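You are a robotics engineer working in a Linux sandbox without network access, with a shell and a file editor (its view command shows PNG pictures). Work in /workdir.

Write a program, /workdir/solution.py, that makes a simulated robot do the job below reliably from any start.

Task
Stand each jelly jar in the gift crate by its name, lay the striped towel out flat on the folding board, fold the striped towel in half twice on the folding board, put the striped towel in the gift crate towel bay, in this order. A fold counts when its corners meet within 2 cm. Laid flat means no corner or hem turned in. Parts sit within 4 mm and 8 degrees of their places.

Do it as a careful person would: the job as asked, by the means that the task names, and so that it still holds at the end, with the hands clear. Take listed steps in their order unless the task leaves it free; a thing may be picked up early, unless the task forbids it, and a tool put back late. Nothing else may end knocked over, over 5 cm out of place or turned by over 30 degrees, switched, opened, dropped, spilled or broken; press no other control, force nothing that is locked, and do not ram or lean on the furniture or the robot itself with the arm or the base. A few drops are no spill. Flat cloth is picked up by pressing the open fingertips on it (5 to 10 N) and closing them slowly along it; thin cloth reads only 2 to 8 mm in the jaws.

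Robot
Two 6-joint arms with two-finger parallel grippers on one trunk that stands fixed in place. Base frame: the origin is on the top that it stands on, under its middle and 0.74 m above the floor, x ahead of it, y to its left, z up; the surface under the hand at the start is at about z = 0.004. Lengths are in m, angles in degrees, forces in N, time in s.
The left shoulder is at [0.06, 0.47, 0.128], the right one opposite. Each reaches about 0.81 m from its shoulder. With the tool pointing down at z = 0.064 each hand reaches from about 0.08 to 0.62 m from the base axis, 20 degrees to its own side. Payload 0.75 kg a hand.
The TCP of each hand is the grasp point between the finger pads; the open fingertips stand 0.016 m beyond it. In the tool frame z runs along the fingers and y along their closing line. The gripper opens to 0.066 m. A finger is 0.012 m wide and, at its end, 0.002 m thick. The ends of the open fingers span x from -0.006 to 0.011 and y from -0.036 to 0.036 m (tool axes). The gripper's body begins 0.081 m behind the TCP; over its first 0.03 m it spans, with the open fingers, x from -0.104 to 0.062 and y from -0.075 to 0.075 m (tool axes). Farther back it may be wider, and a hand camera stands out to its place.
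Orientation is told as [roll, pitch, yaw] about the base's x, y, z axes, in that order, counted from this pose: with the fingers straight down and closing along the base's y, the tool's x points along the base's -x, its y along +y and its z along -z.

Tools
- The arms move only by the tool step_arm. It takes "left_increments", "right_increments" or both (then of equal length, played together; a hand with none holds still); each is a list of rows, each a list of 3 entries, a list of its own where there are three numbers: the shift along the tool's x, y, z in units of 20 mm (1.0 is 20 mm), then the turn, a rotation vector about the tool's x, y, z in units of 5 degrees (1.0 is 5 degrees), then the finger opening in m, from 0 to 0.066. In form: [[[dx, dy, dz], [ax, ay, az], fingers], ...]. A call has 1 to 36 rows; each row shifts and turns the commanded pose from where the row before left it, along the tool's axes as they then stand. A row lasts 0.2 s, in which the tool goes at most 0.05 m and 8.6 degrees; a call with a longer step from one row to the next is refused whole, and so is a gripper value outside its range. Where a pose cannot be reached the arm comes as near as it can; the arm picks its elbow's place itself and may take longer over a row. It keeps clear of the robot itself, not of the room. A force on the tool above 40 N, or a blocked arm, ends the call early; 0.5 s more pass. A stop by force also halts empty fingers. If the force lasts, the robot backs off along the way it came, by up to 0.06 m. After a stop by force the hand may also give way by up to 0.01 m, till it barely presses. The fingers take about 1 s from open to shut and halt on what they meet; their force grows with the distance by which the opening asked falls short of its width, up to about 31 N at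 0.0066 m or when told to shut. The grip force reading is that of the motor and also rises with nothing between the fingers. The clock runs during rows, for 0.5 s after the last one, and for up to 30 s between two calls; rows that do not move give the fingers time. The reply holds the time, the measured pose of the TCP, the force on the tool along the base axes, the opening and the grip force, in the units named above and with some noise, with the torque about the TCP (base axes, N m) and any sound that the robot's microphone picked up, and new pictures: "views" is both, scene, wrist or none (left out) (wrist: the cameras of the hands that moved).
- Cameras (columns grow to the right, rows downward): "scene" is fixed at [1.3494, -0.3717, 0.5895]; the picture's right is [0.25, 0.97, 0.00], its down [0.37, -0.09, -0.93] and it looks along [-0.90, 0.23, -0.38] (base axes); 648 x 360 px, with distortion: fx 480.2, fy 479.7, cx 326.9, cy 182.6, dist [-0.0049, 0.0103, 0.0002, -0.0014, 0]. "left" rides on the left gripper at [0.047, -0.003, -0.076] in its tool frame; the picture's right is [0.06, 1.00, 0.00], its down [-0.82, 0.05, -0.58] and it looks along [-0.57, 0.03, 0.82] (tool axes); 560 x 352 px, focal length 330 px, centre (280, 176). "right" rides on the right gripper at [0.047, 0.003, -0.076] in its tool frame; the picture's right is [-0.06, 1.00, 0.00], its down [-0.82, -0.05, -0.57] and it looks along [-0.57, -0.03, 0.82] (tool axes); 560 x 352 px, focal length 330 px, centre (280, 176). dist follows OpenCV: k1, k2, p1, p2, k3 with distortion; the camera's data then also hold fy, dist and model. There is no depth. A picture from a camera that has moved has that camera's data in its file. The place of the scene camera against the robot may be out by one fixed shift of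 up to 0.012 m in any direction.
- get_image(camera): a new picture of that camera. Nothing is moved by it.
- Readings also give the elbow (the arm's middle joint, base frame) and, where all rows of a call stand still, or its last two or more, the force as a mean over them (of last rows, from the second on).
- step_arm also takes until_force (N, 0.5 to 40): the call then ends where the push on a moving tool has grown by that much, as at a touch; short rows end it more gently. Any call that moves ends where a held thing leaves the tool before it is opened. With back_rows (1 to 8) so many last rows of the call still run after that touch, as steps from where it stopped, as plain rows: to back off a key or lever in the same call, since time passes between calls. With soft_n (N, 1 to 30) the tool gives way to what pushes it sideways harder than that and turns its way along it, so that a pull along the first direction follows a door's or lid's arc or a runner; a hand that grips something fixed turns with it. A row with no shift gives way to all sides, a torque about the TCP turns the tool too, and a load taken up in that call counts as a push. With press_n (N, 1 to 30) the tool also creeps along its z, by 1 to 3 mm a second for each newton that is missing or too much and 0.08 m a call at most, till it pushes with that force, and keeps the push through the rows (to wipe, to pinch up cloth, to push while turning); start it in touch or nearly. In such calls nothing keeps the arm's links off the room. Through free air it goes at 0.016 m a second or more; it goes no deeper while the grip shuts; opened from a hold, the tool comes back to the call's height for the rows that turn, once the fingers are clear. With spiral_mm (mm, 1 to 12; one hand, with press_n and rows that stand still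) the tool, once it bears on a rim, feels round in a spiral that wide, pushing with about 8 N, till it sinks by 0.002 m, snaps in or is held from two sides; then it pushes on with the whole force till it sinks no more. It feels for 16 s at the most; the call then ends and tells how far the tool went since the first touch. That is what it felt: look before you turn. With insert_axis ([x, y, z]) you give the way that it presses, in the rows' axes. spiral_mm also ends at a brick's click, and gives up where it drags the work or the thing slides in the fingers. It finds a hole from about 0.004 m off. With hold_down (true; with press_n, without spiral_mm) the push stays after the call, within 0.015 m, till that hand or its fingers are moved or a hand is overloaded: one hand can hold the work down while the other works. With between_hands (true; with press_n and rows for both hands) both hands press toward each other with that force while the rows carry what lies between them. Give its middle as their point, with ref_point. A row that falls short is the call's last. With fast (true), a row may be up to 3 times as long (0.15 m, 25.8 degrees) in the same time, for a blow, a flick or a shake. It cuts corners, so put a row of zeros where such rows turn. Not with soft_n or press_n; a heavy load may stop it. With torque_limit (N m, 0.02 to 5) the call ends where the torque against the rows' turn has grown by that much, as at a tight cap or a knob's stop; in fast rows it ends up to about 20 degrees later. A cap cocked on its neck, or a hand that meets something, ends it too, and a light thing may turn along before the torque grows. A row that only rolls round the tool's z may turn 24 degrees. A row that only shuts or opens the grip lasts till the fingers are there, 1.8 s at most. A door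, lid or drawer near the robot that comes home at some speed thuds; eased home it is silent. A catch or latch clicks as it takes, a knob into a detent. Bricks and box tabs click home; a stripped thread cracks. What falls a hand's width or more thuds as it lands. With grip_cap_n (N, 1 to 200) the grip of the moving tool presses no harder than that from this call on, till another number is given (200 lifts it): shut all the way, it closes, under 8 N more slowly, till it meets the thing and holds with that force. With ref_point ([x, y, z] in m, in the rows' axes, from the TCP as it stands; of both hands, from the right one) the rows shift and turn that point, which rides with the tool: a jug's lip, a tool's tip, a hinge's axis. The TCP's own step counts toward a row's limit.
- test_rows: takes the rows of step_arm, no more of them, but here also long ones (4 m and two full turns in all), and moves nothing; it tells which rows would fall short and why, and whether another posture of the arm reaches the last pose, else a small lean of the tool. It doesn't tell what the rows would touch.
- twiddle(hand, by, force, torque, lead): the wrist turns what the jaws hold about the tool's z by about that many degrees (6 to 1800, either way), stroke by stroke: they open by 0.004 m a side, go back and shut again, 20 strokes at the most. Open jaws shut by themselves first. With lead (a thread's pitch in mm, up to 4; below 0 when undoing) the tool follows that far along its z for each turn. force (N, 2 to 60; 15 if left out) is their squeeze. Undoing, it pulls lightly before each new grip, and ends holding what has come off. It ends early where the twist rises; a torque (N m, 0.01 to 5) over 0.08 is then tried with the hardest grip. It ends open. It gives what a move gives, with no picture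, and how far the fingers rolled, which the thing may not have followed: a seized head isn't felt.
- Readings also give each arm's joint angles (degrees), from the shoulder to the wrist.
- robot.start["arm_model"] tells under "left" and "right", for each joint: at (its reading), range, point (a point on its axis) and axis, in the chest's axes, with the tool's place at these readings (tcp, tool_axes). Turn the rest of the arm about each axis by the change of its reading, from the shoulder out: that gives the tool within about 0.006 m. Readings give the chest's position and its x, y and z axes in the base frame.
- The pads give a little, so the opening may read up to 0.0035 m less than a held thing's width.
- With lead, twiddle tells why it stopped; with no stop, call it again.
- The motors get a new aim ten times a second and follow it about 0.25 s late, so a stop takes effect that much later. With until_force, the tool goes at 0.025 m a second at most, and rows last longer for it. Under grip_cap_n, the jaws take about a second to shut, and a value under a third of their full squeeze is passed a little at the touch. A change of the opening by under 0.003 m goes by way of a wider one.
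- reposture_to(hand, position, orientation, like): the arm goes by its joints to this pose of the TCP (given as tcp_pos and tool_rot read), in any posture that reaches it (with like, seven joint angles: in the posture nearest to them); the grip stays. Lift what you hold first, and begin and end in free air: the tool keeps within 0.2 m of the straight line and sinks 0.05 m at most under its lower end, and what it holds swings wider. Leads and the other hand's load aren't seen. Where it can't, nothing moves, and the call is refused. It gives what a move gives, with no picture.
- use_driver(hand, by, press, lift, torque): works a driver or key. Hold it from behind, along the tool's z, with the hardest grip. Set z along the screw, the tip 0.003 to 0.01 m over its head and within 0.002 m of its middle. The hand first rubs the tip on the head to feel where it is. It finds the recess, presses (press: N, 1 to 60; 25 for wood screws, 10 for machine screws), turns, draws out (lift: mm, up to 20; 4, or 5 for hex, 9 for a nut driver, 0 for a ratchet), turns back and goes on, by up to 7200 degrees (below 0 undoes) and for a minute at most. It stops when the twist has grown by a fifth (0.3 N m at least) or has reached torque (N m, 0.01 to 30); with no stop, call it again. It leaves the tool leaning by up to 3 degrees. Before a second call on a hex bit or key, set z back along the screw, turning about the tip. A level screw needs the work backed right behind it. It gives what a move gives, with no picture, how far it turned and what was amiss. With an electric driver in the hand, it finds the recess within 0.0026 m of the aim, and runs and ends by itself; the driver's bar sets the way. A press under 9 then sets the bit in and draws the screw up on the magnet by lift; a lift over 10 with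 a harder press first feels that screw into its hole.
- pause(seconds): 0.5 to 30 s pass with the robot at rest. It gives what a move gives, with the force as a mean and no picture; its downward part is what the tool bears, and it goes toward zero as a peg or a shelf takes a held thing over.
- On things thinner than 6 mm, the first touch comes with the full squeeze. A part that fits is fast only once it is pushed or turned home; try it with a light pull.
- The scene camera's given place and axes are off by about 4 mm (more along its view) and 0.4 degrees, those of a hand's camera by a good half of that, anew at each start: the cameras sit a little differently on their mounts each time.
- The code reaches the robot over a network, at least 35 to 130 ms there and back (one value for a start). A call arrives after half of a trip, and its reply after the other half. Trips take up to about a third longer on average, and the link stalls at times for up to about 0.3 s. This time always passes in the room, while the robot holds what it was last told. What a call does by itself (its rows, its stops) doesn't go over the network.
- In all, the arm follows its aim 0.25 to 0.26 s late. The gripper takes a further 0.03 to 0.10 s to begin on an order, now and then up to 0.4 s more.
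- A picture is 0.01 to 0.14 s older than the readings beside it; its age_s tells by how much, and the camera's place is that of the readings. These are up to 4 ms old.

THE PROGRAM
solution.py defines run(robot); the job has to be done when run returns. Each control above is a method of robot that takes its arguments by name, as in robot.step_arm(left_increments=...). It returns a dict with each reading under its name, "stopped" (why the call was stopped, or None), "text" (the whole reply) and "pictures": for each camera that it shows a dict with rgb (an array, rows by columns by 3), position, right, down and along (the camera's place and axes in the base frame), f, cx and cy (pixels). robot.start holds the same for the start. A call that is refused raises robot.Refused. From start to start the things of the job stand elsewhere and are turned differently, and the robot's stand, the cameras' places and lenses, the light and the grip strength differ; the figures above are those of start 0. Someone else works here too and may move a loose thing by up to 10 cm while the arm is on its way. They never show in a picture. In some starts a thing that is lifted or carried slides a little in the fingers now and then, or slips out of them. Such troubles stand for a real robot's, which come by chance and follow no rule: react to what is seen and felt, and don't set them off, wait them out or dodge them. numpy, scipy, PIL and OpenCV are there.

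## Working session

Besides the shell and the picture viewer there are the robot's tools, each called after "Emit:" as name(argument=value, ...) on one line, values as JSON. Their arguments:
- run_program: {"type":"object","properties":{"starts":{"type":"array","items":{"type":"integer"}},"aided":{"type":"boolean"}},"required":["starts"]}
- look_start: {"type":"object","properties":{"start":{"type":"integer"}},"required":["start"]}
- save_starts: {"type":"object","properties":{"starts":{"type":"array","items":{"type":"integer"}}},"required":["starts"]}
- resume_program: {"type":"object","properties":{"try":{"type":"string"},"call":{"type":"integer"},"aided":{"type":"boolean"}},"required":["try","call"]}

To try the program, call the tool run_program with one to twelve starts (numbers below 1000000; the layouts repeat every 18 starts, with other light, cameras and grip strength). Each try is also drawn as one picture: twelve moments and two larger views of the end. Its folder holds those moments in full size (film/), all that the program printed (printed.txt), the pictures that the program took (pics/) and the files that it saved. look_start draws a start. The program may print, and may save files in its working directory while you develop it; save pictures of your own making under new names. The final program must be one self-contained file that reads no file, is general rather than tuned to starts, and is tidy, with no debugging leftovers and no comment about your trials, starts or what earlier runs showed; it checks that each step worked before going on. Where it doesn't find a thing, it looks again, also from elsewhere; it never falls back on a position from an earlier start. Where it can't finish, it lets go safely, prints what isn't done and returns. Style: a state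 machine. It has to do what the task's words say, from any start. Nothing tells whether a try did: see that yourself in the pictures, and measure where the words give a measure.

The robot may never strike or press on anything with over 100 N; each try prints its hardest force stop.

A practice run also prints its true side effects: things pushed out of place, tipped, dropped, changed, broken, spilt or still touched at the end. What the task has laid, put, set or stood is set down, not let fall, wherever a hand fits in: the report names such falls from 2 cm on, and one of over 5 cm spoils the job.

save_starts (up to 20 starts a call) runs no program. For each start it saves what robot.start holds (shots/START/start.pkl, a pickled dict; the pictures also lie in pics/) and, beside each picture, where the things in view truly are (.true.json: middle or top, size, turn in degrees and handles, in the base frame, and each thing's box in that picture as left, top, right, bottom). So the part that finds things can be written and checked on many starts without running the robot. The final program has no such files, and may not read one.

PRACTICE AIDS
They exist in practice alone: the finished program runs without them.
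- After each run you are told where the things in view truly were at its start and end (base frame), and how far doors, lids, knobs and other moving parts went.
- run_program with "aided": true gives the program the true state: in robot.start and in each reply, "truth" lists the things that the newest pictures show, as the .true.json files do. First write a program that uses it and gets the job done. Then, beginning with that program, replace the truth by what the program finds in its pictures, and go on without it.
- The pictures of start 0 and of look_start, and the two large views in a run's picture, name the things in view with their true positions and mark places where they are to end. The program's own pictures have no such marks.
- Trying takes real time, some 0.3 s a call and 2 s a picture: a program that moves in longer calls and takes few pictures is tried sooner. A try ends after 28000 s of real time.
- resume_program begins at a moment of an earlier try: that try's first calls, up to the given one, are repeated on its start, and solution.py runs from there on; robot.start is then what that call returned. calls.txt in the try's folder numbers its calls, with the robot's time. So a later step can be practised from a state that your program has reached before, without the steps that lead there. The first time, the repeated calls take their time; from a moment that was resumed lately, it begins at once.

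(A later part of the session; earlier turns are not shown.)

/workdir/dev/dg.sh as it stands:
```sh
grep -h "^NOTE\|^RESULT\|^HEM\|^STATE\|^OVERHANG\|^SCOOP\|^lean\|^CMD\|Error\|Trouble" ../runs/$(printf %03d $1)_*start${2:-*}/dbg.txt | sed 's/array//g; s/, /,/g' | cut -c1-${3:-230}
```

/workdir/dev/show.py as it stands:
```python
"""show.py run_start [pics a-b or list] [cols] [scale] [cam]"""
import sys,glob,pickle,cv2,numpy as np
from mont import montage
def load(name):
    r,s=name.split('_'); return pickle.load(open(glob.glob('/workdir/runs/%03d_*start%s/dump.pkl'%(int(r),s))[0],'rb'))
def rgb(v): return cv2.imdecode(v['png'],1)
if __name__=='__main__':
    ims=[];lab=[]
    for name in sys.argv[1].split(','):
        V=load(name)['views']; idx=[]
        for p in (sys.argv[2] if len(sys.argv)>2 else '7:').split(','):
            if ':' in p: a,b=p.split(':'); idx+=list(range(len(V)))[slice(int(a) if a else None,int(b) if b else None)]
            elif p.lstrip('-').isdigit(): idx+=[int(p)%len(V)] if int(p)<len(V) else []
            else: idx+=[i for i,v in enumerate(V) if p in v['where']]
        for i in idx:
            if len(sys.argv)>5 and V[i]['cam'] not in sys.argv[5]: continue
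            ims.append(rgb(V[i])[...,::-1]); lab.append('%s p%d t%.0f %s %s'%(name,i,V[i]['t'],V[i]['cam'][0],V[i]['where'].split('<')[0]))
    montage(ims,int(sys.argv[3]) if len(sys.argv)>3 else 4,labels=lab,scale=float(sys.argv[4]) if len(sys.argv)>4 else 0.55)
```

```bash
cd /workdir/dev; ./dg.sh 63 11 260; python show.py 63_11 '0:' 4 0.8
```

```text
STATE survey 309.6
CMD FIRST='check_strip'
STATE check_strip 309.6
RESULT (0.116,0.344) 0-1 [-6,9,2] 3-2 [0,9,-5] 0-3 [-18,350,-3] 1-2 [-12,350,-10] spread 360 open 0.52 top 17 c0 [0.306,0.045,0.009] ('| size',[126,355],'gaps',[4,4,2,3],'dent',4,np.True_,Frame(centre=([ 0.2506,-0.1429]),yaw=np.float32(1.8374634)))
STATE fold_across 311.1
OVERHANG -32
STATE check_strip 323.4
RESULT (0.116,0.344) 0-1 [-5,9,2] 3-2 [1,9,-7] 0-3 [-24,352,3] 1-2 [-18,352,-6] spread 362 open 0.52 top 17 c0 [0.305,0.006,0.009] ('| size',[126,356],'gaps',[3,4,8,2],'dent',4,np.True_,Frame(centre=([ 0.2511,-0.1835]),yaw=np.float32(2.5251617)))
STATE fold_across 328.2
OVERHANG 9
STATE check_strip 339.1
RESULT (0.116,0.344) 0-1 [-5,10,2] 3-2 [1,10,-7] 0-3 [-24,351,3] 1-2 [-18,351,-6] spread 362 open 0.52 top 17 c0 [0.305,0.003,0.009] ('| size',[126,357],'gaps',[3,4,3,1],'dent',4,np.True_,Frame(centre=([ 0.2505,-0.1867]),yaw=np.float32(2.5078888)))
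STATE fold_across 343.9
OVERHANG 13
SCOOP SEES 0
NOTE tip touch in -12.3 side 0.5 z 2.8 at [257,-376,3] [ 1.8 -3.   4.7] 0.0656
NOTE tip slid in 2.3 side -4.6 z 1.3 at [262,-362,1] [ 1.4 -5.7  1.7] 0.0649
NOTE tip rim in 4.5 side -4.5 z 1.1 at [262,-359,1] [ 0.5 -5.1  7.5] 0.0653
NOTE tip shut in 16.2 side -5.7 z 24.6 at [262,-348,25] [-5.7  2.6  3.8] 0.0024
NOTE SCOOPED t359 [[296,401,243],[262,-347,26]] [0.066,0.0024] C [[305,3,9],[310,-7,7],[331,-351,23],[329,-346,9]] 0.031
NOTE TOP t362 [[296,401,243],[254,-193,141]] [0.066,0.0024] C [[305,3,9],[310,-7,7],[318,-175,146],[319,-182,135]] 0.15
NOTE TURNED t369 [[296,401,243],[241,-28,18]] [0.066,0.0024] C [[301,4,10],[307,-5,7],[299,-2,15],[304,-15,12]] 0.026
lean 30 End(at=([ 0.2573,-0.3642]),way=([-0.045, 0.999],dtype=float32),yaw=np.float32(2.5773697)) End(at=([ 0.2419,-0.0097]),way=([ 0.036 ,-0.9994],dtype=float32),yaw=np.float32(2.0633621))
STATE turn_round 373.5
RESULT (0.116,0.15) 0-1 [-5,9,1] 3-2 [5,-13,1] 0-3 [-4,19,-2] 1-2 [6,-3,-2] spread 20 open 0.26 top 22 c0 [0.302,0.005,0.008] ('| size',[130,177],'gaps',[1,3,8,5],'dent',7,np.True_,Frame(centre=([ 0.2466,-0.0933]),yaw=np.float32(2.1652374)))
NOTE SPUN t396 [[296,401,244],[248,-173,6]] [0.066,0.0598] C [[206,-272,8],[200,-263,7],[207,-266,9],[201,-252,11]] 0.023
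STATE stow 397.1
RESULT (0.116,0.15) 0-1 [6,-9,1] 3-2 [-7,14,2] 0-3 [6,-20,-2] 1-2 [-7,3,-1] spread 21 open 0.26 top 22 c0 [0.202,-0.273,0.008] ('| size',[131,178],'gaps',[9,7,4,3],'dent',6,np.True_,Frame(centre=([ 0.2473,-0.179 ]),yaw=np.float32(2.5260391)))
SCOOP SEES -3
NOTE tip touch in -12.3 side 0.5 z 4.7 at [240,-79,5] [0.1 0.5 7.6] 0.0656
NOTE tip slid in 2.2 side 3.0 z 4.8 at [244,-93,5] [-2.6 15.9  8. ] 0.066
NOTE tip shut in 18.1 side 0.9 z 32.1 at [243,-109,32] [  3.9 -11.6  -4.9] 0.0
NOTE SCOOPED t418 [[243,-109,32],[294,-403,245]] [0.0,0.0639] C [[203,-275,8],[197,-266,7],[203,-268,9],[197,-255,10]] 0.022
STATE stow 423.4
RESULT (0.116,0.15) 0-1 [6,-9,1] 3-2 [-6,13,1] 0-3 [6,-20,-2] 1-2 [-6,2,-2] spread 21 open 0.26 top 22 c0 [0.203,-0.275,0.008] ('| size',[130,177],'gaps',[8,6,3,3],'dent',6,np.True_,Frame(centre=([ 0.2477,-0.1791]),yaw=np.float32(3.5916061)))
SCOOP SEES -3
NOTE tip touch in -11.7 side 0.2 z 4.7 at [239,-81,5] [0.5 1.6 8.3] 0.0656
NOTE tip slid in 2.5 side 3.3 z 4.7 at [243,-95,5] [-3.4 13.8  5.7] 0.066
NOTE tip shut in 19.7 side -1.1 z 34.0 at [240,-113,34] [  3.7 -10.8  -5.5] 0.0
NOTE SCOOPED t446 [[240,-113,34],[295,-403,246]] [0.0,0.0639] C [[204,-276,8],[198,-268,7],[204,-270,9],[197,-257,10]] 0.023
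STATE stow 451.2
RESULT (0.116,0.15) 0-1 [6,-8,1] 3-2 [-7,13,1] 0-3 [7,-19,-2] 1-2 [-6,2,-2] spread 20 open 0.26 top 23 c0 [0.204,-0.276,0.008] ('| size',[130,177],'gaps',[8,6,3,3],'dent',6,np.True_,Frame(centre=([ 0.2466,-0.1798]),yaw=np.float32(4.775612)))
SCOOP SEES -2
NOTE tip touch in -12.4 side -1.5 z 4.7 at [234,-81,5] [-2.1  2.5  7.7] 0.0656
NOTE tip slid in 2.6 side 4.5 z 4.6 at [242,-96,5] [-3.4 13.3  6. ] 0.066
NOTE tip shut in 18.7 side 3.9 z 32.1 at [243,-112,32] [  4.2 -11.7  -5.1] 0.0
NOTE SCOOPED t473 [[243,-112,32],[295,-404,246]] [0.0,0.0639] C [[204,-276,8],[198,-268,7],[204,-270,9],[197,-257,10]] 0.023
STATE stow 479.0
RESULT (0.116,0.15) 0-1 [6,-8,1] 3-2 [-7,13,1] 0-3 [7,-19,-2] 1-2 [-6,2,-2] spread 20 open 0.26 top 23 c0 [0.204,-0.276,0.008] ('| size',[130,177],'gaps',[8,6,2,3],'dent',6,np.True_,Frame(centre=([ 0.2465,-0.1801]),yaw=np.float32(4.8829346)))
SCOOP SEES -2
NOTE tip touch in -11.7 side 0.5 z 4.7 at [236,-82,5] [0.2 2.1 7. ] 0.0653
NOTE tip slid in 3.0 side 3.3 z 4.5 at [240,-97,5] [-2.3 12.4  5.4] 0.0653
NOTE tip shut in 19.1 side 0.6 z 31.9 at [239,-113,32] [  3.  -10.2  -0.2] 0.0
NOTE SCOOPED t501 [[239,-113,32],[295,-403,246]] [0.0,0.0639] C [[204,-277,8],[198,-268,7],[204,-271,9],[197,-257,10]] 0.032
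STATE stow 507.1
RESULT (0.116,0.15) 0-1 [6,-9,1] 3-2 [-7,14,1] 0-3 [7,-20,-2] 1-2 [-6,3,-2] spread 21 open 0.26 top 23 c0 [0.204,-0.277,0.008] ('| size',[130,177],'gaps',[8,6,3,3],'dent',7,np.True_,Frame(centre=([ 0.2463,-0.1803]),yaw=np.float32(5.120949)))
SCOOP SEES -2
NOTE tip touch in -12.4 side 1.0 z 4.9 at [236,-82,5] [0.1 2.8 6.9] 0.0656
NOTE tip slid in 2.3 side 3.1 z 4.7 at [239,-97,5] [-2.3 14.4  6.4] 0.0656
NOTE tip shut in 18.7 side -2.3 z 33.0 at [236,-114,33] [  3.  -10.6  -4.3] 0.0
NOTE SCOOPED t529 [[236,-114,33],[295,-404,246]] [0.0,0.0639] C [[205,-278,8],[198,-270,7],[205,-272,9],[198,-259,10]] 0.024
STATE stow 535.0
RESULT (0.116,0.15) 0-1 [7,-8,1] 3-2 [-7,13,1] 0-3 [7,-19,-2] 1-2 [-7,2,-2] spread 20 open 0.27 top 24 c0 [0.205,-0.278,0.008] ('| size',[130,177],'gaps',[8,6,3,3],'dent',6,np.True_,Frame(centre=([ 0.2455,-0.1809]),yaw=np.float32(6.054779)))
SCOOP SEES -2
NOTE tip touch in -12.2 side 1.2 z 4.8 at [233,-83,5] [0.3 2.7 7.4] 0.0653
NOTE tip slid in 2.2 side 5.3 z 4.5 at [239,-96,5] [-3.  15.2  7.5] 0.0656
NOTE tip shut in 17.3 side 4.6 z 31.1 at [241,-112,31] [  1.8 -10.7  -4.6] 0.0
NOTE SCOOPED t558 [[241,-112,31],[296,-404,245]] [0.0,0.0639] C [[205,-278,8],[198,-270,7],[205,-272,9],[198,-259,10]] 0.024
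STATE stow 563.5
RESULT (0.116,0.15) 0-1 [7,-9,1] 3-2 [-7,14,1] 0-3 [7,-20,-2] 1-2 [-7,3,-2] spread 21 open 0.27 top 24 c0 [0.205,-0.278,0.008] ('| size',[130,178],'gaps',[8,7,3,3],'dent',6,np.True_,Frame(centre=([ 0.2458,-0.1807]),yaw=np.float32(5.5659027)))
SCOOP SEES -3
NOTE tip touch in -13.2 side 0.2 z 4.5 at [233,-81,5] [-1.   6.   9.1] 0.0653
NOTE tip slid in 3.7 side 2.2 z 4.5 at [237,-97,4] [-2.5 10.8  4.4] 0.0653
NOTE tip shut in 20.3 side 1.3 z 33.0 at [238,-114,33] [  3.5 -10.7  -4.5] 0.0
NOTE SCOOPED t586 [[238,-114,33],[295,-405,245]] [0.0,0.0639] C [[205,-278,8],[199,-270,7],[205,-272,9],[198,-258,10]] 0.023
STATE stow 591.6
RESULT (0.116,0.15) 0-1 [6,-8,1] 3-2 [-7,14,1] 0-3 [7,-20,-2] 1-2 [-6,2,-2] spread 21 open 0.27 top 23 c0 [0.205,-0.278,0.008] ('| size',[130,177],'gaps',[8,6,3,3],'dent',6,np.True_,Frame(centre=([ 0.245 ,-0.1809]),yaw=np.float32(6.0928574)))
SCOOP SEES -2
NOTE tip touch in -12.9 side 0.5 z 4.8 at [232,-82,5] [-3.7  5.9  7.7] 0.0649
NOTE tip slid in 3.5 side 3.3 z 4.7 at [237,-98,5] [-2.5 16.3  7.9] 0.0653
NOTE tip shut in 19.3 side 3.0 z 34.4 at [239,-114,34] [  3.9 -11.4  -4.8] 0.0
NOTE SCOOPED t614 [[239,-114,34],[295,-403,245]] [0.0,0.0639] C [[205,-279,8],[199,-270,7],[205,-273,9],[198,-259,10]] 0.023
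STATE stow 620.2
RESULT (0.116,0.15) 0-1 [6,-9,1] 3-2 [-7,14,1] 0-3 [7,-20,-2] 1-2 [-6,3,-2] spread 21 open 0.27 top 23 c0 [0.205,-0.279,0.008] ('| size',[130,177],'gaps',[8,5,3,3],'dent',6,np.True_,Frame(centre=([ 0.2452,-0.1809]),yaw=np.float32(6.252548)))
SCOOP SEES -2
NOTE tip touch in -12.4 side -1.3 z 4.6 at [230,-83,5] [-0.4  2.6  7.7] 0.066
NOTE tip slid in 3.0 side 2.5 z 4.4 at [236,-98,4] [-4.1 15.6  7.5] 0.066
NOTE tip shut in 20.0 side -0.6 z 32.9 at [235,-115,33] [  4.4 -10.7  -4.2] 0.0
NOTE SCOOPED t643 [[235,-115,33],[295,-404,246]] [0.0,0.0639] C [[205,-279,8],[199,-270,7],[205,-273,9],[198,-259,10]] 0.033
STATE stow 648.6
RESULT (0.116,0.15) 0-1 [6,-9,1] 3-2 [-7,14,1] 0-3 [7,-20,-2] 1-2 [-6,3,-2] spread 21 open 0.27 top 23 c0 [0.205,-0.279,0.008] ('| size',[130,177],'gaps',[8,6,3,3],'dent',6,np.True_,Frame(centre=([ 0.2448,-0.1812]),yaw=np.float32(6.3930283)))
SCOOP SEES -2
NOTE tip touch in -12.0 side -0.6 z 4.4 at [230,-84,4] [-0.3  0.3  7.3] 0.0656
NOTE tip slid in 2.5 side 2.8 z 4.6 at [236,-98,5] [-4.  14.8  6.4] 0.0656
NOTE tip shut in 17.9 side -0.9 z 31.7 at [234,-113,32] [  4.  -11.4  -5.1] 0.0
NOTE SCOOPED t671 [[234,-113,32],[295,-404,245]] [0.0,0.0639] C [[205,-279,8],[199,-270,7],[205,-273,9],[198,-259,10]] 0.023
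STATE stow 676.9
RESULT (0.116,0.15) 0-1 [6,-9,1] 3-2 [-7,14,1] 0-3 [7,-20,-2] 1-2 [-6,3,-2] spread 21 open 0.27 top 23 c0 [0.205,-0.279,0.008] ('| size',[130,177],'gaps',[8,6,3,3],'dent',6,np.True_,Frame(centre=([ 0.245 ,-0.1815]),yaw=np.float32(6.3118744)))
SCOOP SEES -1
NOTE tip touch in -12.3 side 0.4 z 4.9 at [231,-83,5] [-0.1  1.2  4.5] 0.0649
NOTE tip slid in 3.6 side 3.1 z 4.6 at [236,-98,5] [-2.  10.6  5.2] 0.0656
NOTE tip shut in 18.7 side -0.2 z 30.2 at [235,-114,30] [ 2.  -9.6 -0.5] 0.0017
NOTE SCOOPED t699 [[235,-114,31],[295,-404,247]] [0.0017,0.0639] C [[206,-280,8],[199,-271,7],[206,-274,9],[198,-260,10]] 0.041
NOTE LIFTED t703 [[240,-151,202],[295,-404,247]] [0.0017,0.0639] C [[180,-189,21],[201,-181,5],[223,-197,5],[189,-185,54]] 0.208
NOTE OVER t708 [[510,174,159],[295,-404,247]] [0.0014,0.0639] C [[518,82,1],[409,41,13],[516,112,1],[518,119,7]] 0.162
NOTE COMBED t711 [[334,176,64],[295,-404,247]] [0.0017,0.0639] C [[504,102,57],[422,42,12],[530,141,1],[485,138,46]] 0.076
NOTE IN t715 [[281,188,20],[295,-404,247]] [0.0017,0.0639] C [[448,130,27],[432,46,6],[484,213,69],[426,153,13]] 0.069
STATE check 719.0
RESULT (0.116,0.15) 0-1 [16,86,22] 3-2 [-51,-61,-59] 0-3 [21,-19,17] 1-2 [-46,-166,-64] spread 184 open 0.33 top 70 c0 [0.448,0.132,0.028] ('| size',[197,217],'gaps',[31,31,65,60],'dent',52,np.False_,Frame(centre=([0.3819,0.1602]),yaw=np.float32(89.07237)))
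STATE take_out 722.5
```

View /workdir/tmp/m.png

```text
read_image /workdir/tmp/m.png failed: ret.returncode=1, ret.stderr=b'convert: the picture is 2072x4320 pixels; each side may be at most 4096\n'
```

```bash
cd /workdir/dev; wc -l parts/*; cat parts/70_fold.py; cat parts/80_job.py
```

```text
   23 parts/00_head.py
  161 parts/10_geometry.py
  260 parts/20_arm.py
   94 parts/30_board.py
  121 parts/33_crate.py
  246 parts/36_jars.py
  129 parts/40_outline.py
  187 parts/50_cloth.py
  248 parts/60_spread.py
  202 parts/70_fold.py
  162 parts/80_job.py
 1833 total
# ---------------------------------------------------------------- folding the towel and putting it away

class Folder:
    """Folds the towel along its middle line, turns one end over onto the other, and carries it to the bay."""

    SPAN = 0.135                    # from the towel's middle to each hand in the first fold
    RIDGE_OPENING, RIDGE_FORCE = 0.056, 13
    # The way of the ridge to its place, as (distance to go, height, lean). The hems only graze the board at first.
    DESCENT = ((0.205, 0.135, 0), (0.195, 0.122, 4), (0.115, 0.097, 15), (0.085, 0.074, 22),
               (0.05, 0.04, 30), (0.022, 0.017, 30), (0.0, 0.013, 30))
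    OVERHANG = 0.013                # of the strip's end beyond the board's rim
    SCOOP_LEAN = 58
    HELD = 0.02                     # of the turned-over end, beyond the fingertips

    def __init__(self, cloth):
        self.cloth, self.rig, self.board = cloth, cloth.rig, cloth.board

    def fold_lengthwise(self, box):
        """Lift the towel by its middle line and lay both halves down together. Tells whether the hands held."""
        rig, cloth, arms = self.rig, self.cloth, self.rig.arms
        crease = np.array([0.205, box.frame.centre[1]])
        ends = {arm: crease + arm.side * (self.SPAN - 0.003) * box.along for arm in arms}
        routes = {arm: [at_height(ends[arm] + to_go * box.across, z) for to_go, z, _ in self.DESCENT] for arm in arms}
        spots = {arm: box.frame.place([0, arm.side * self.SPAN]) for arm in arms}
        held = cloth.pinch({arm: Grip(spots[arm], -arm.side * box.along, opening=self.RIDGE_OPENING, route=routes[arm][2:])
                            for arm in arms}, self.RIDGE_FORCE)
        [rig.look(arm) for arm in arms]; note(self, 'PINCHED')  # DBG
        yaws = {arm: yaw_and_lean(arm.goal.axes)[0] for arm in arms}
        if held:
            leans = [spin(at_height(-lean * box.along, 0)) for *_, lean in self.DESCENT]
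            poses = {arm: [Pose(at, lean @ arm.goal.axes) for at, lean in zip(routes[arm], leans)] for arm in arms}
            poses = {arm: [pose if arm.reaches(pose) else arm.upright(pose.at, yaws[arm]) for pose in poses[arm]] for arm in arms}
            rig.move({arm: [arm.upright(at_height(spots[arm], 0.135), yaws[arm]), poses[arm][0]] for arm in arms}, speed=0.1)
            rig.settle(arms, 0.002, 2)
            note(self, 'UP', None)  # DBG
            rig.move({arm: poses[arm][1:] for arm in arms}, speed=0.09)
            rig.settle(arms, 0.003, 1)
            note(self, 'DOWN', rig.right)  # DBG
            held = all(map(cloth.holds, arms))
        if not held:
            cloth.put_down(arms)
            return False
        ends = {arm: arm.pose.at[:2] for arm in arms}
        self.open_upward(arms)
        rig.move({arm: [Goal(arm.goal.at - 0.04 * arm.goal.axes[:, 2] - at_height(0.005 * box.across, 0))] for arm in arms}, 0.08)
        self.iron({arm: (ends[arm], yaws[arm]) for arm in arms}, -box.across)
        return True

    def open_upward(self, arms):
        """Open leaning hands, with the lower finger staying about where it is."""
        upward = {arm: arm.goal.axes[:, 1] * np.sign(arm.goal.axes[2, 1]) for arm in arms}
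        self.rig.move({arm: [Goal(arm.goal.at + 0.012 * upward[arm], None, 0.028)] for arm in arms}, least_rows=4, rest=2)

    def iron(self, places, way):
        """Stroke the crease flat with shut fingers, outward from each hand's (spot, yaw)."""
        rig, arms = self.rig, list(places)
        poses = {}
        for arm, (spot, yaw) in places.items():
            at = at_height(spot + 0.015 * way, 0.04)
            poses[arm] = Pose(at_height(spot - 0.007 * way, 0.04), (arm.level(at, yaw, 30) or arm.upright(at, yaw)).axes)
        self.cloth.come_down(poses, 0.002, (0.012, 0.0))
        rig.move({arm: [Goal(at_height(spot + 0.012 * way, 0.011))] for arm, (spot, _) in places.items()}, speed=0.03)
        rig.move({arm: [Goal()] for arm in arms}, least_rows=3, press_n=3)
        self.cloth.lift_off(arms)

    def draw_to_rim(self, strip):
        """Slide the strip till its right end stands out over the board's rim. Tells whether it had to be moved."""
        right, end = self.rig.right, strip.end(-1)
        lacking = self.board.local(end.at)[1] + BOARD_HALF[1] + self.OVERHANG
        dbg('OVERHANG', mm(self.OVERHANG - lacking))  # DBG
        if abs(lacking) < 0.0035:
            return False
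        spot = end.place(0.08)
        self.cloth.drag({right: spot}, {right: spot - (lacking + 0.002 * np.sign(lacking)) * toward(self.board.yaw + 90)})
        return True

    def scoop(self, arm, end, floor, depth):
        """Slide the lower fingertip under an end that stands clear of the floor, and shut the hand on all its layers.

        Unlike a pinch from above, this leaves the cloth flat in the jaws. Tells whether the hand holds.
        """
        rig, axes = self.rig, end.axes(self.SCOOP_LEAN)
        closing = axes[:, 1] * np.sign(axes[2, 1])
        goal = lambda inward, z: Goal(at_height(end.place(inward), z) + OPEN / 2 * closing, axes, OPEN)
        fingertip = lambda: arm.pose.at - arm.width / 2 * closing
        press = lambda force, way: dict(press_n=force, insert_axis=(way @ axes).tolist())
        rig.travel(arm, Pose(*goal(-0.013, floor + 0.06)[:2]), OPEN)
        points = Outline([rig.look(arm)], end.at, 0.08, floor + 0.008).points - end.at
        inward = (points @ end.way)[abs(points @ end.side) < 0.015]
        dbg('SCOOP SEES', len(inward) and mm(inward.min()))  # DBG
        if not len(inward) or abs(inward.min()) > 0.02:
            return False
        rig.close_in({arm: [goal(-0.013, floor + z) for z in (0.025, 0.012, 0.005)]}, 0.15)
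        rig.go(arm, Goal(), least_rows=4, **press(2, -UP))
        tip(arm, end, 'touch')  # DBG
        rig.go(arm, goal(depth - 0.003, fingertip()[2]), speed=0.03, **press(2, -UP))
        tip(arm, end, 'slid')  # DBG
        if floor < BOARD_TOP:       # feel for the rim
            rig.go(arm, Goal(), least_rows=4, **press(3, at_height(end.way, 0)))
            tip(arm, end, 'rim')  # DBG
        rig.look(arm)  # DBG
        rig.close_in({arm: [Goal(arm.goal.at + at_height(on * end.way, up), axes) for on, up in ((0, 0.006), (0.005, 0.014))]}, 0.04)
        rig.go(arm, Goal(arm.goal.at - (OPEN / 2 - 0.01) * closing, None, SHUT), least_rows=7, rest=2)
        tip(arm, end, 'shut'); note(self, 'SCOOPED', arm)  # DBG
        return self.cloth.holds(arm)

    def back_out(self, arm, end):
        """Let go of an end and draw the lower finger out from under it."""
        self.open_upward([arm])
        self.rig.go(arm, Goal(arm.goal.at + at_height(-0.035 * end.way, 0.012)), speed=0.06)
        self.cloth.lift_off([arm])

    def fold_across(self, strip):
        """Turn the strip's right end over onto its left one. Tells whether the hand held all the way."""
        rig, right = self.rig, self.rig.right
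        first, last = strip.end(-1), strip.end(1)
        first, last = first._replace(yaw=heading(first.way) - 90), last._replace(yaw=heading(last.way) + 90)
        if not self.scoop(right, first, 0.0, self.OVERHANG):
            self.back_out(right, first)
            return False
        start, finish = at_height(right.pose.at, 0.016), at_height(last.place(self.HELD), 0.019)
        lean = next(lean for lean in range(30, -60, -2) if right.reaches(Pose(finish, last.axes(lean))))

        def arc(angle):
            cosine, sine = toward(angle)
            at = start + (1 - cosine) / 2 * (finish - start) + 0.4 * sine * length(finish - start) * UP
            yaw = first.yaw + angle / 180 * (last.yaw - first.yaw)
            for away in np.interp(angle, [20, 90, 150], [55, 0, -lean]) + np.arange(0, 60, 2):
                pose = Pose(at, tool_axes(yaw, away, yaw + 90))
                if right.reaches(pose):
                    break
            return pose

        rig.go(right, *map(arc, (30, 60, 90)), speed=0.1)
        note(self, 'TOP', right)  # DBG
        rig.go(right, *map(arc, (120, 150)), speed=0.1)
        rig.close_in({right: [arc(170), arc(180)]})
        rig.settle([right], 0.002, 2)
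        note(self, 'TURNED', right); dbg('lean', lean, first, last)  # DBG
        held = self.cloth.holds(right)
        self.back_out(right, last)
        return held

    def turn_round(self, pack):
        """Spin the pack by half a turn under the right hand's open fingertips, so that its crease faces left."""
        rig, right = self.rig, self.rig.right
        start = pack.frame.centre
        finish = np.array([np.clip(start[0], 0.24, 0.3), min(self.board.centre[1] - 0.03, -0.1)])
        middle = (start + finish) / 2
        yaw = right.bearing(middle) + 90
        poses = [right.level(at_height(start + share * (finish - start), BOARD_TOP + 0.004),
                             yaw - share * (180 + pack.frame.yaw), 30) for share in np.arange(7) / 6]
        if not all(poses):
            raise Trouble("the folded towel is out of reach")
        self.cloth.come_down({right: poses[0]}, 0.06, (0.035, 0.02, 0.008))
        self.cloth.press([right], 4)
        rig.go(right, *(Goal(at_height(at, right.goal.at[2]), axes) for at, axes in poses[1:]), speed=0.05, press_n=4)
        note(self, 'SPUN', right)  # DBG
        self.cloth.lift_off([right])
        return finish

    def lift(self, pack):
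        """Lift the pack by its crease with the left hand. Tells whether it hangs there."""
        left, end = self.rig.left, pack.end(1)
        end = end._replace(yaw=heading(end.way) + 90)
        if not self.scoop(left, end, BOARD_TOP, 0.012):
            self.back_out(left, end)
            return False
        self.rig.go(left, *(Pose(at_height(end.place(inward), z), end.axes(lean))
                            for inward, z, lean in ((0.025, 0.07, 45), (0.06, 0.15, 30), (0.05, 0.24, 25))), speed=0.1)
        note(self, 'LIFTED', left)  # DBG
        return self.cloth.holds(left)

    def stow(self, crate):
        """Lay the hanging pack in the bay. Tells whether the hand held all the way.

        It comes in over the far wall, which brushes its hems back so that none of them lands turned under.
        """
        rig, left = self.rig, self.rig.left
        end = End(crate.place(BAY + [0.055 - CRATE_HALF[0], 0]), toward(crate.yaw), crate.yaw + 90)
        pose = lambda inward, z, lean: Pose(at_height(end.place(inward), z), end.axes(lean))
        rig.go(left, pose(0.22, 0.25, 20), pose(0.24, 0.205, 20), speed=0.12, rest=1)
        note(self, 'OVER', None)  # DBG
        rig.go(left, pose(0.1, 0.16, 25), pose(0.055, 0.11, 25), speed=0.09)
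        note(self, 'COMBED', None)  # DBG
        rig.close_in({left: [pose(0.035, 0.06, 25), pose(0.012, 0.024, 20)]})
        note(self, 'IN', left)  # DBG
        held = self.cloth.holds(left)
        self.open_upward([left])
        rig.go(left, Goal(left.goal.at + at_height(-0.02 * end.way, 0.03)), speed=0.06)
        self.cloth.lift_off([left])
        return held

    def take_out(self, outline, crate):
        """Lift the towel out of the crate and put it on the board. Tells whether the hand held."""
        cloth, left = self.cloth, self.rig.left
        spot = outline.points[length(outline.points - crate.place(BAY)).argmin()]
        held = cloth.pinch({left: Grip(spot, toward(-90))})
        x, y = self.board.place([-0.03, 0.1])
        held = held and cloth.carry({left: [(*spot, 0.3, -90), (x, y - 0.06, 0.27, -90), (x, y, 0.1, -90)]}, 0.15)
        cloth.put_down([left])
        return held
# ---------------------------------------------------------------- the job

class Shape(namedtuple("Shape", "least most dent height")):
    """The bounds on the outline of a well folded towel, and about the height at which that outline lies."""

    def fits(self, box):
        return box.whole and (self.least < box.size).all() and (box.size < self.most).all() and box.dents.max() < self.dent


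STRIP = Shape((0.116, 0.344), (0.142, 0.366), 0.018, 0.008)
PACK = Shape((0.116, 0.15), (0.15, 0.195), 0.022, 0.011)


class Job:
    """The state machine. Each state does one thing, checks what came of it and names the next state."""

    # How often each state may be entered, and what is still not done in it.
    STEPS = ("stand the jars in the crate", "lay the towel flat", "fold the towel twice", "put the towel in the bay")
    STATES = {"survey": (3, 0), "jars": (24, 0), "spread": (80, 1), "fold_lengthwise": (12, 2),
              "check_strip": (30, 2), "fold_across": (18, 2), "turn_round": (12, 3), "stow": (14, 3), "take_out": (8, 1), "check": (4, 3)}

    def __init__(self, robot):
        self.rig = Rig(robot)
        self.board = self.jar_work = self.cloth = self.spreader = self.folder = None
        self.likely = None      # where to look for the towel first
        self.box = None         # the rectangle round the towel, flat or folded

    def survey(self):
        """Find the board, and calibrate both arms on it."""
        rig = self.rig
        for arm in rig.arms:
            rig.park(arm)
        views = [rig.look()]
        board = find_board(views[0]) or find_board(rig.look(rig.right))
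        if board is None:
            raise Trouble("the folding board is not seen")
        plans = {rig.left: [(-105, 0, 0.35, 0.1), (-75, 15, 0.35, 0), (-60, 0, 0.42, 0.1)],
                 rig.right: [(-15, -25, 0.35, 0), (90, 15, 0.35, -0.05), (150, -35, 0.35, -0.05)]}
        for arm, plan in plans.items():
            rig.make_way(arm)
            for yaw, lean, distance, aside in plan:
                rig.travel(arm, arm.viewpoint(at_height(board.place([0, aside]), BOARD_TOP), yaw, lean, distance))
                views.append(rig.look(arm))
            arm.fingers = finger_mask(views[-len(plan):])
        self.board, agreeing = calibrate(rig, views, board)
        dbg('board', self.board, agreeing)  # DBG
        if np.median(agreeing) < 40:
            raise Trouble("the board's edges are not seen clearly")
        self.jar_work, self.cloth = Jars(rig, self.board), Cloth(rig, self.board)
        self.spreader, self.folder = Spreader(self.cloth), Folder(self.cloth)
        self.likely = self.board.place([0.05, -0.29])
        return "jars"

    def jars(self):
        """Stand one more jar in the crate."""
        work = self.jar_work
        if work.crate is None:
            work.survey_crate()
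        if work.to_do:
            work.search()
            work.move_one()
        return "jars" if work.to_do else "spread"

    def spread(self):
        """Handle the towel once, unless it is seen to lie flat on the board."""
        outline = self.cloth.find(self.likely)
        self.likely = self.board.centre
        self.box = self.spreader.handle(outline)
        return "fold_lengthwise" if self.box else "spread"

    def measure(self, outline, shape):
        """Keep the folded towel's rectangle. Tells whether it has this shape, with no layer standing out."""
        self.box = Rectangle(outline) if outline.area > 0.012 else None
        dbg('RESULT', shape.least, pairs(self.rig), self.box and ('| size', mm(self.box.size), 'gaps', mm(self.box.gaps), 'dent', mm(self.box.dents.max()), self.box.whole, self.box.frame))  # DBG
        return bool(self.box) and shape.fits(self.box)

    def fold_lengthwise(self):
        self.likely = np.array([0.26, self.box.frame.centre[1]])
        return "check_strip" if self.folder.fold_lengthwise(self.box) else "spread"

    def check_strip(self):
        self.rig.make_way(self.rig.right)
        outline = self.cloth.overview(self.likely, distance=0.42, z=STRIP.height)
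        return "fold_across" if self.measure(outline, STRIP) else "spread"

    def fold_across(self):
        if self.folder.draw_to_rim(self.box):
            self.likely = np.array([self.box.frame.centre[0], self.board.centre[1] - 0.035])
            return "check_strip"
        if not self.folder.fold_across(self.box):
            return "check_strip"
        self.likely = self.box.frame.place([0, TOWEL[1] / 4])
        return "turn_round"

    def sees_pack(self, arm):
        self.rig.make_way(arm)
        return self.measure(self.cloth.overview(self.likely, arm, 0.3, z=PACK.height), PACK)

    def turn_round(self):
        if not self.sees_pack(self.rig.right):
            return "spread"
        self.likely = self.folder.turn_round(self.box)
        return "stow"

    def stow(self):
        if not self.sees_pack(self.rig.right):
            return "spread"
        self.likely = self.box.frame.centre
        self.rig.make_way(self.rig.left)
        if not self.folder.lift(self.box):
            self.cloth.put_down([self.rig.left])
            return "stow"
        return "check" if self.folder.stow(self.jar_work.crate) else "take_out"

    def in_bay(self):
        return self.cloth.overview(self.jar_work.crate.place(BAY), self.rig.left, 0.3, (0,), z=PACK.height)

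    def take_out(self):
        """Bring a towel that does not lie well in the bay back to the board."""
        outline, crate = self.in_bay(), self.jar_work.crate
        if (abs(crate.local(outline.points)) < CRATE_HALF).all(axis=1).sum() < 300:
            return "spread"
        self.folder.take_out(outline, crate)
        return "take_out"

    def check(self):
        """See that the towel lies folded in its bay and that all jars still stand."""
        if not self.measure(self.in_bay(), PACK):
            return "take_out"
        self.jar_work.survey_crate()
        return "jars" if self.jar_work.to_do else "done"

    def free_hands(self):
        """Set down whatever is held, and take the hands out of the way."""
        for arm in self.rig.arms:
            if self.jar_work and self.jar_work.holds(arm):
                self.jar_work.set_down(arm)
        if self.cloth:
            self.cloth.put_down(self.rig.arms)
        for arm in sorted(self.rig.arms, key=lambda arm: -arm.side * arm.goal.at[1]):
            self.rig.go(arm, Goal(at_height(arm.goal.at, max(arm.goal.at[2], 0.12))))
            self.rig.park(arm)


def run(robot):
    job, state, entered = Job(robot), "survey", Counter()
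    while state != "done":
        most, step = job.STATES[state]
        entered[state] += 1
        if entered[state] > most:
            print("Giving up. Not done:", "; ".join(job.STEPS[step:]))
            break
        try:
            dbg('STATE', state, robot.t)  # DBG
            if job.stop(state): break  # DBG
            state = getattr(job, state)()
        except (Trouble, robot.Refused) as trouble:
            print(f"Trouble in {state}: {trouble}")
            dbg(_tb.format_exc())  # DBG
            job.free_hands()
            state = state if state in ("survey", "jars", "take_out") else "take_out" if step == 3 else "spread"
    job.free_hands()
```

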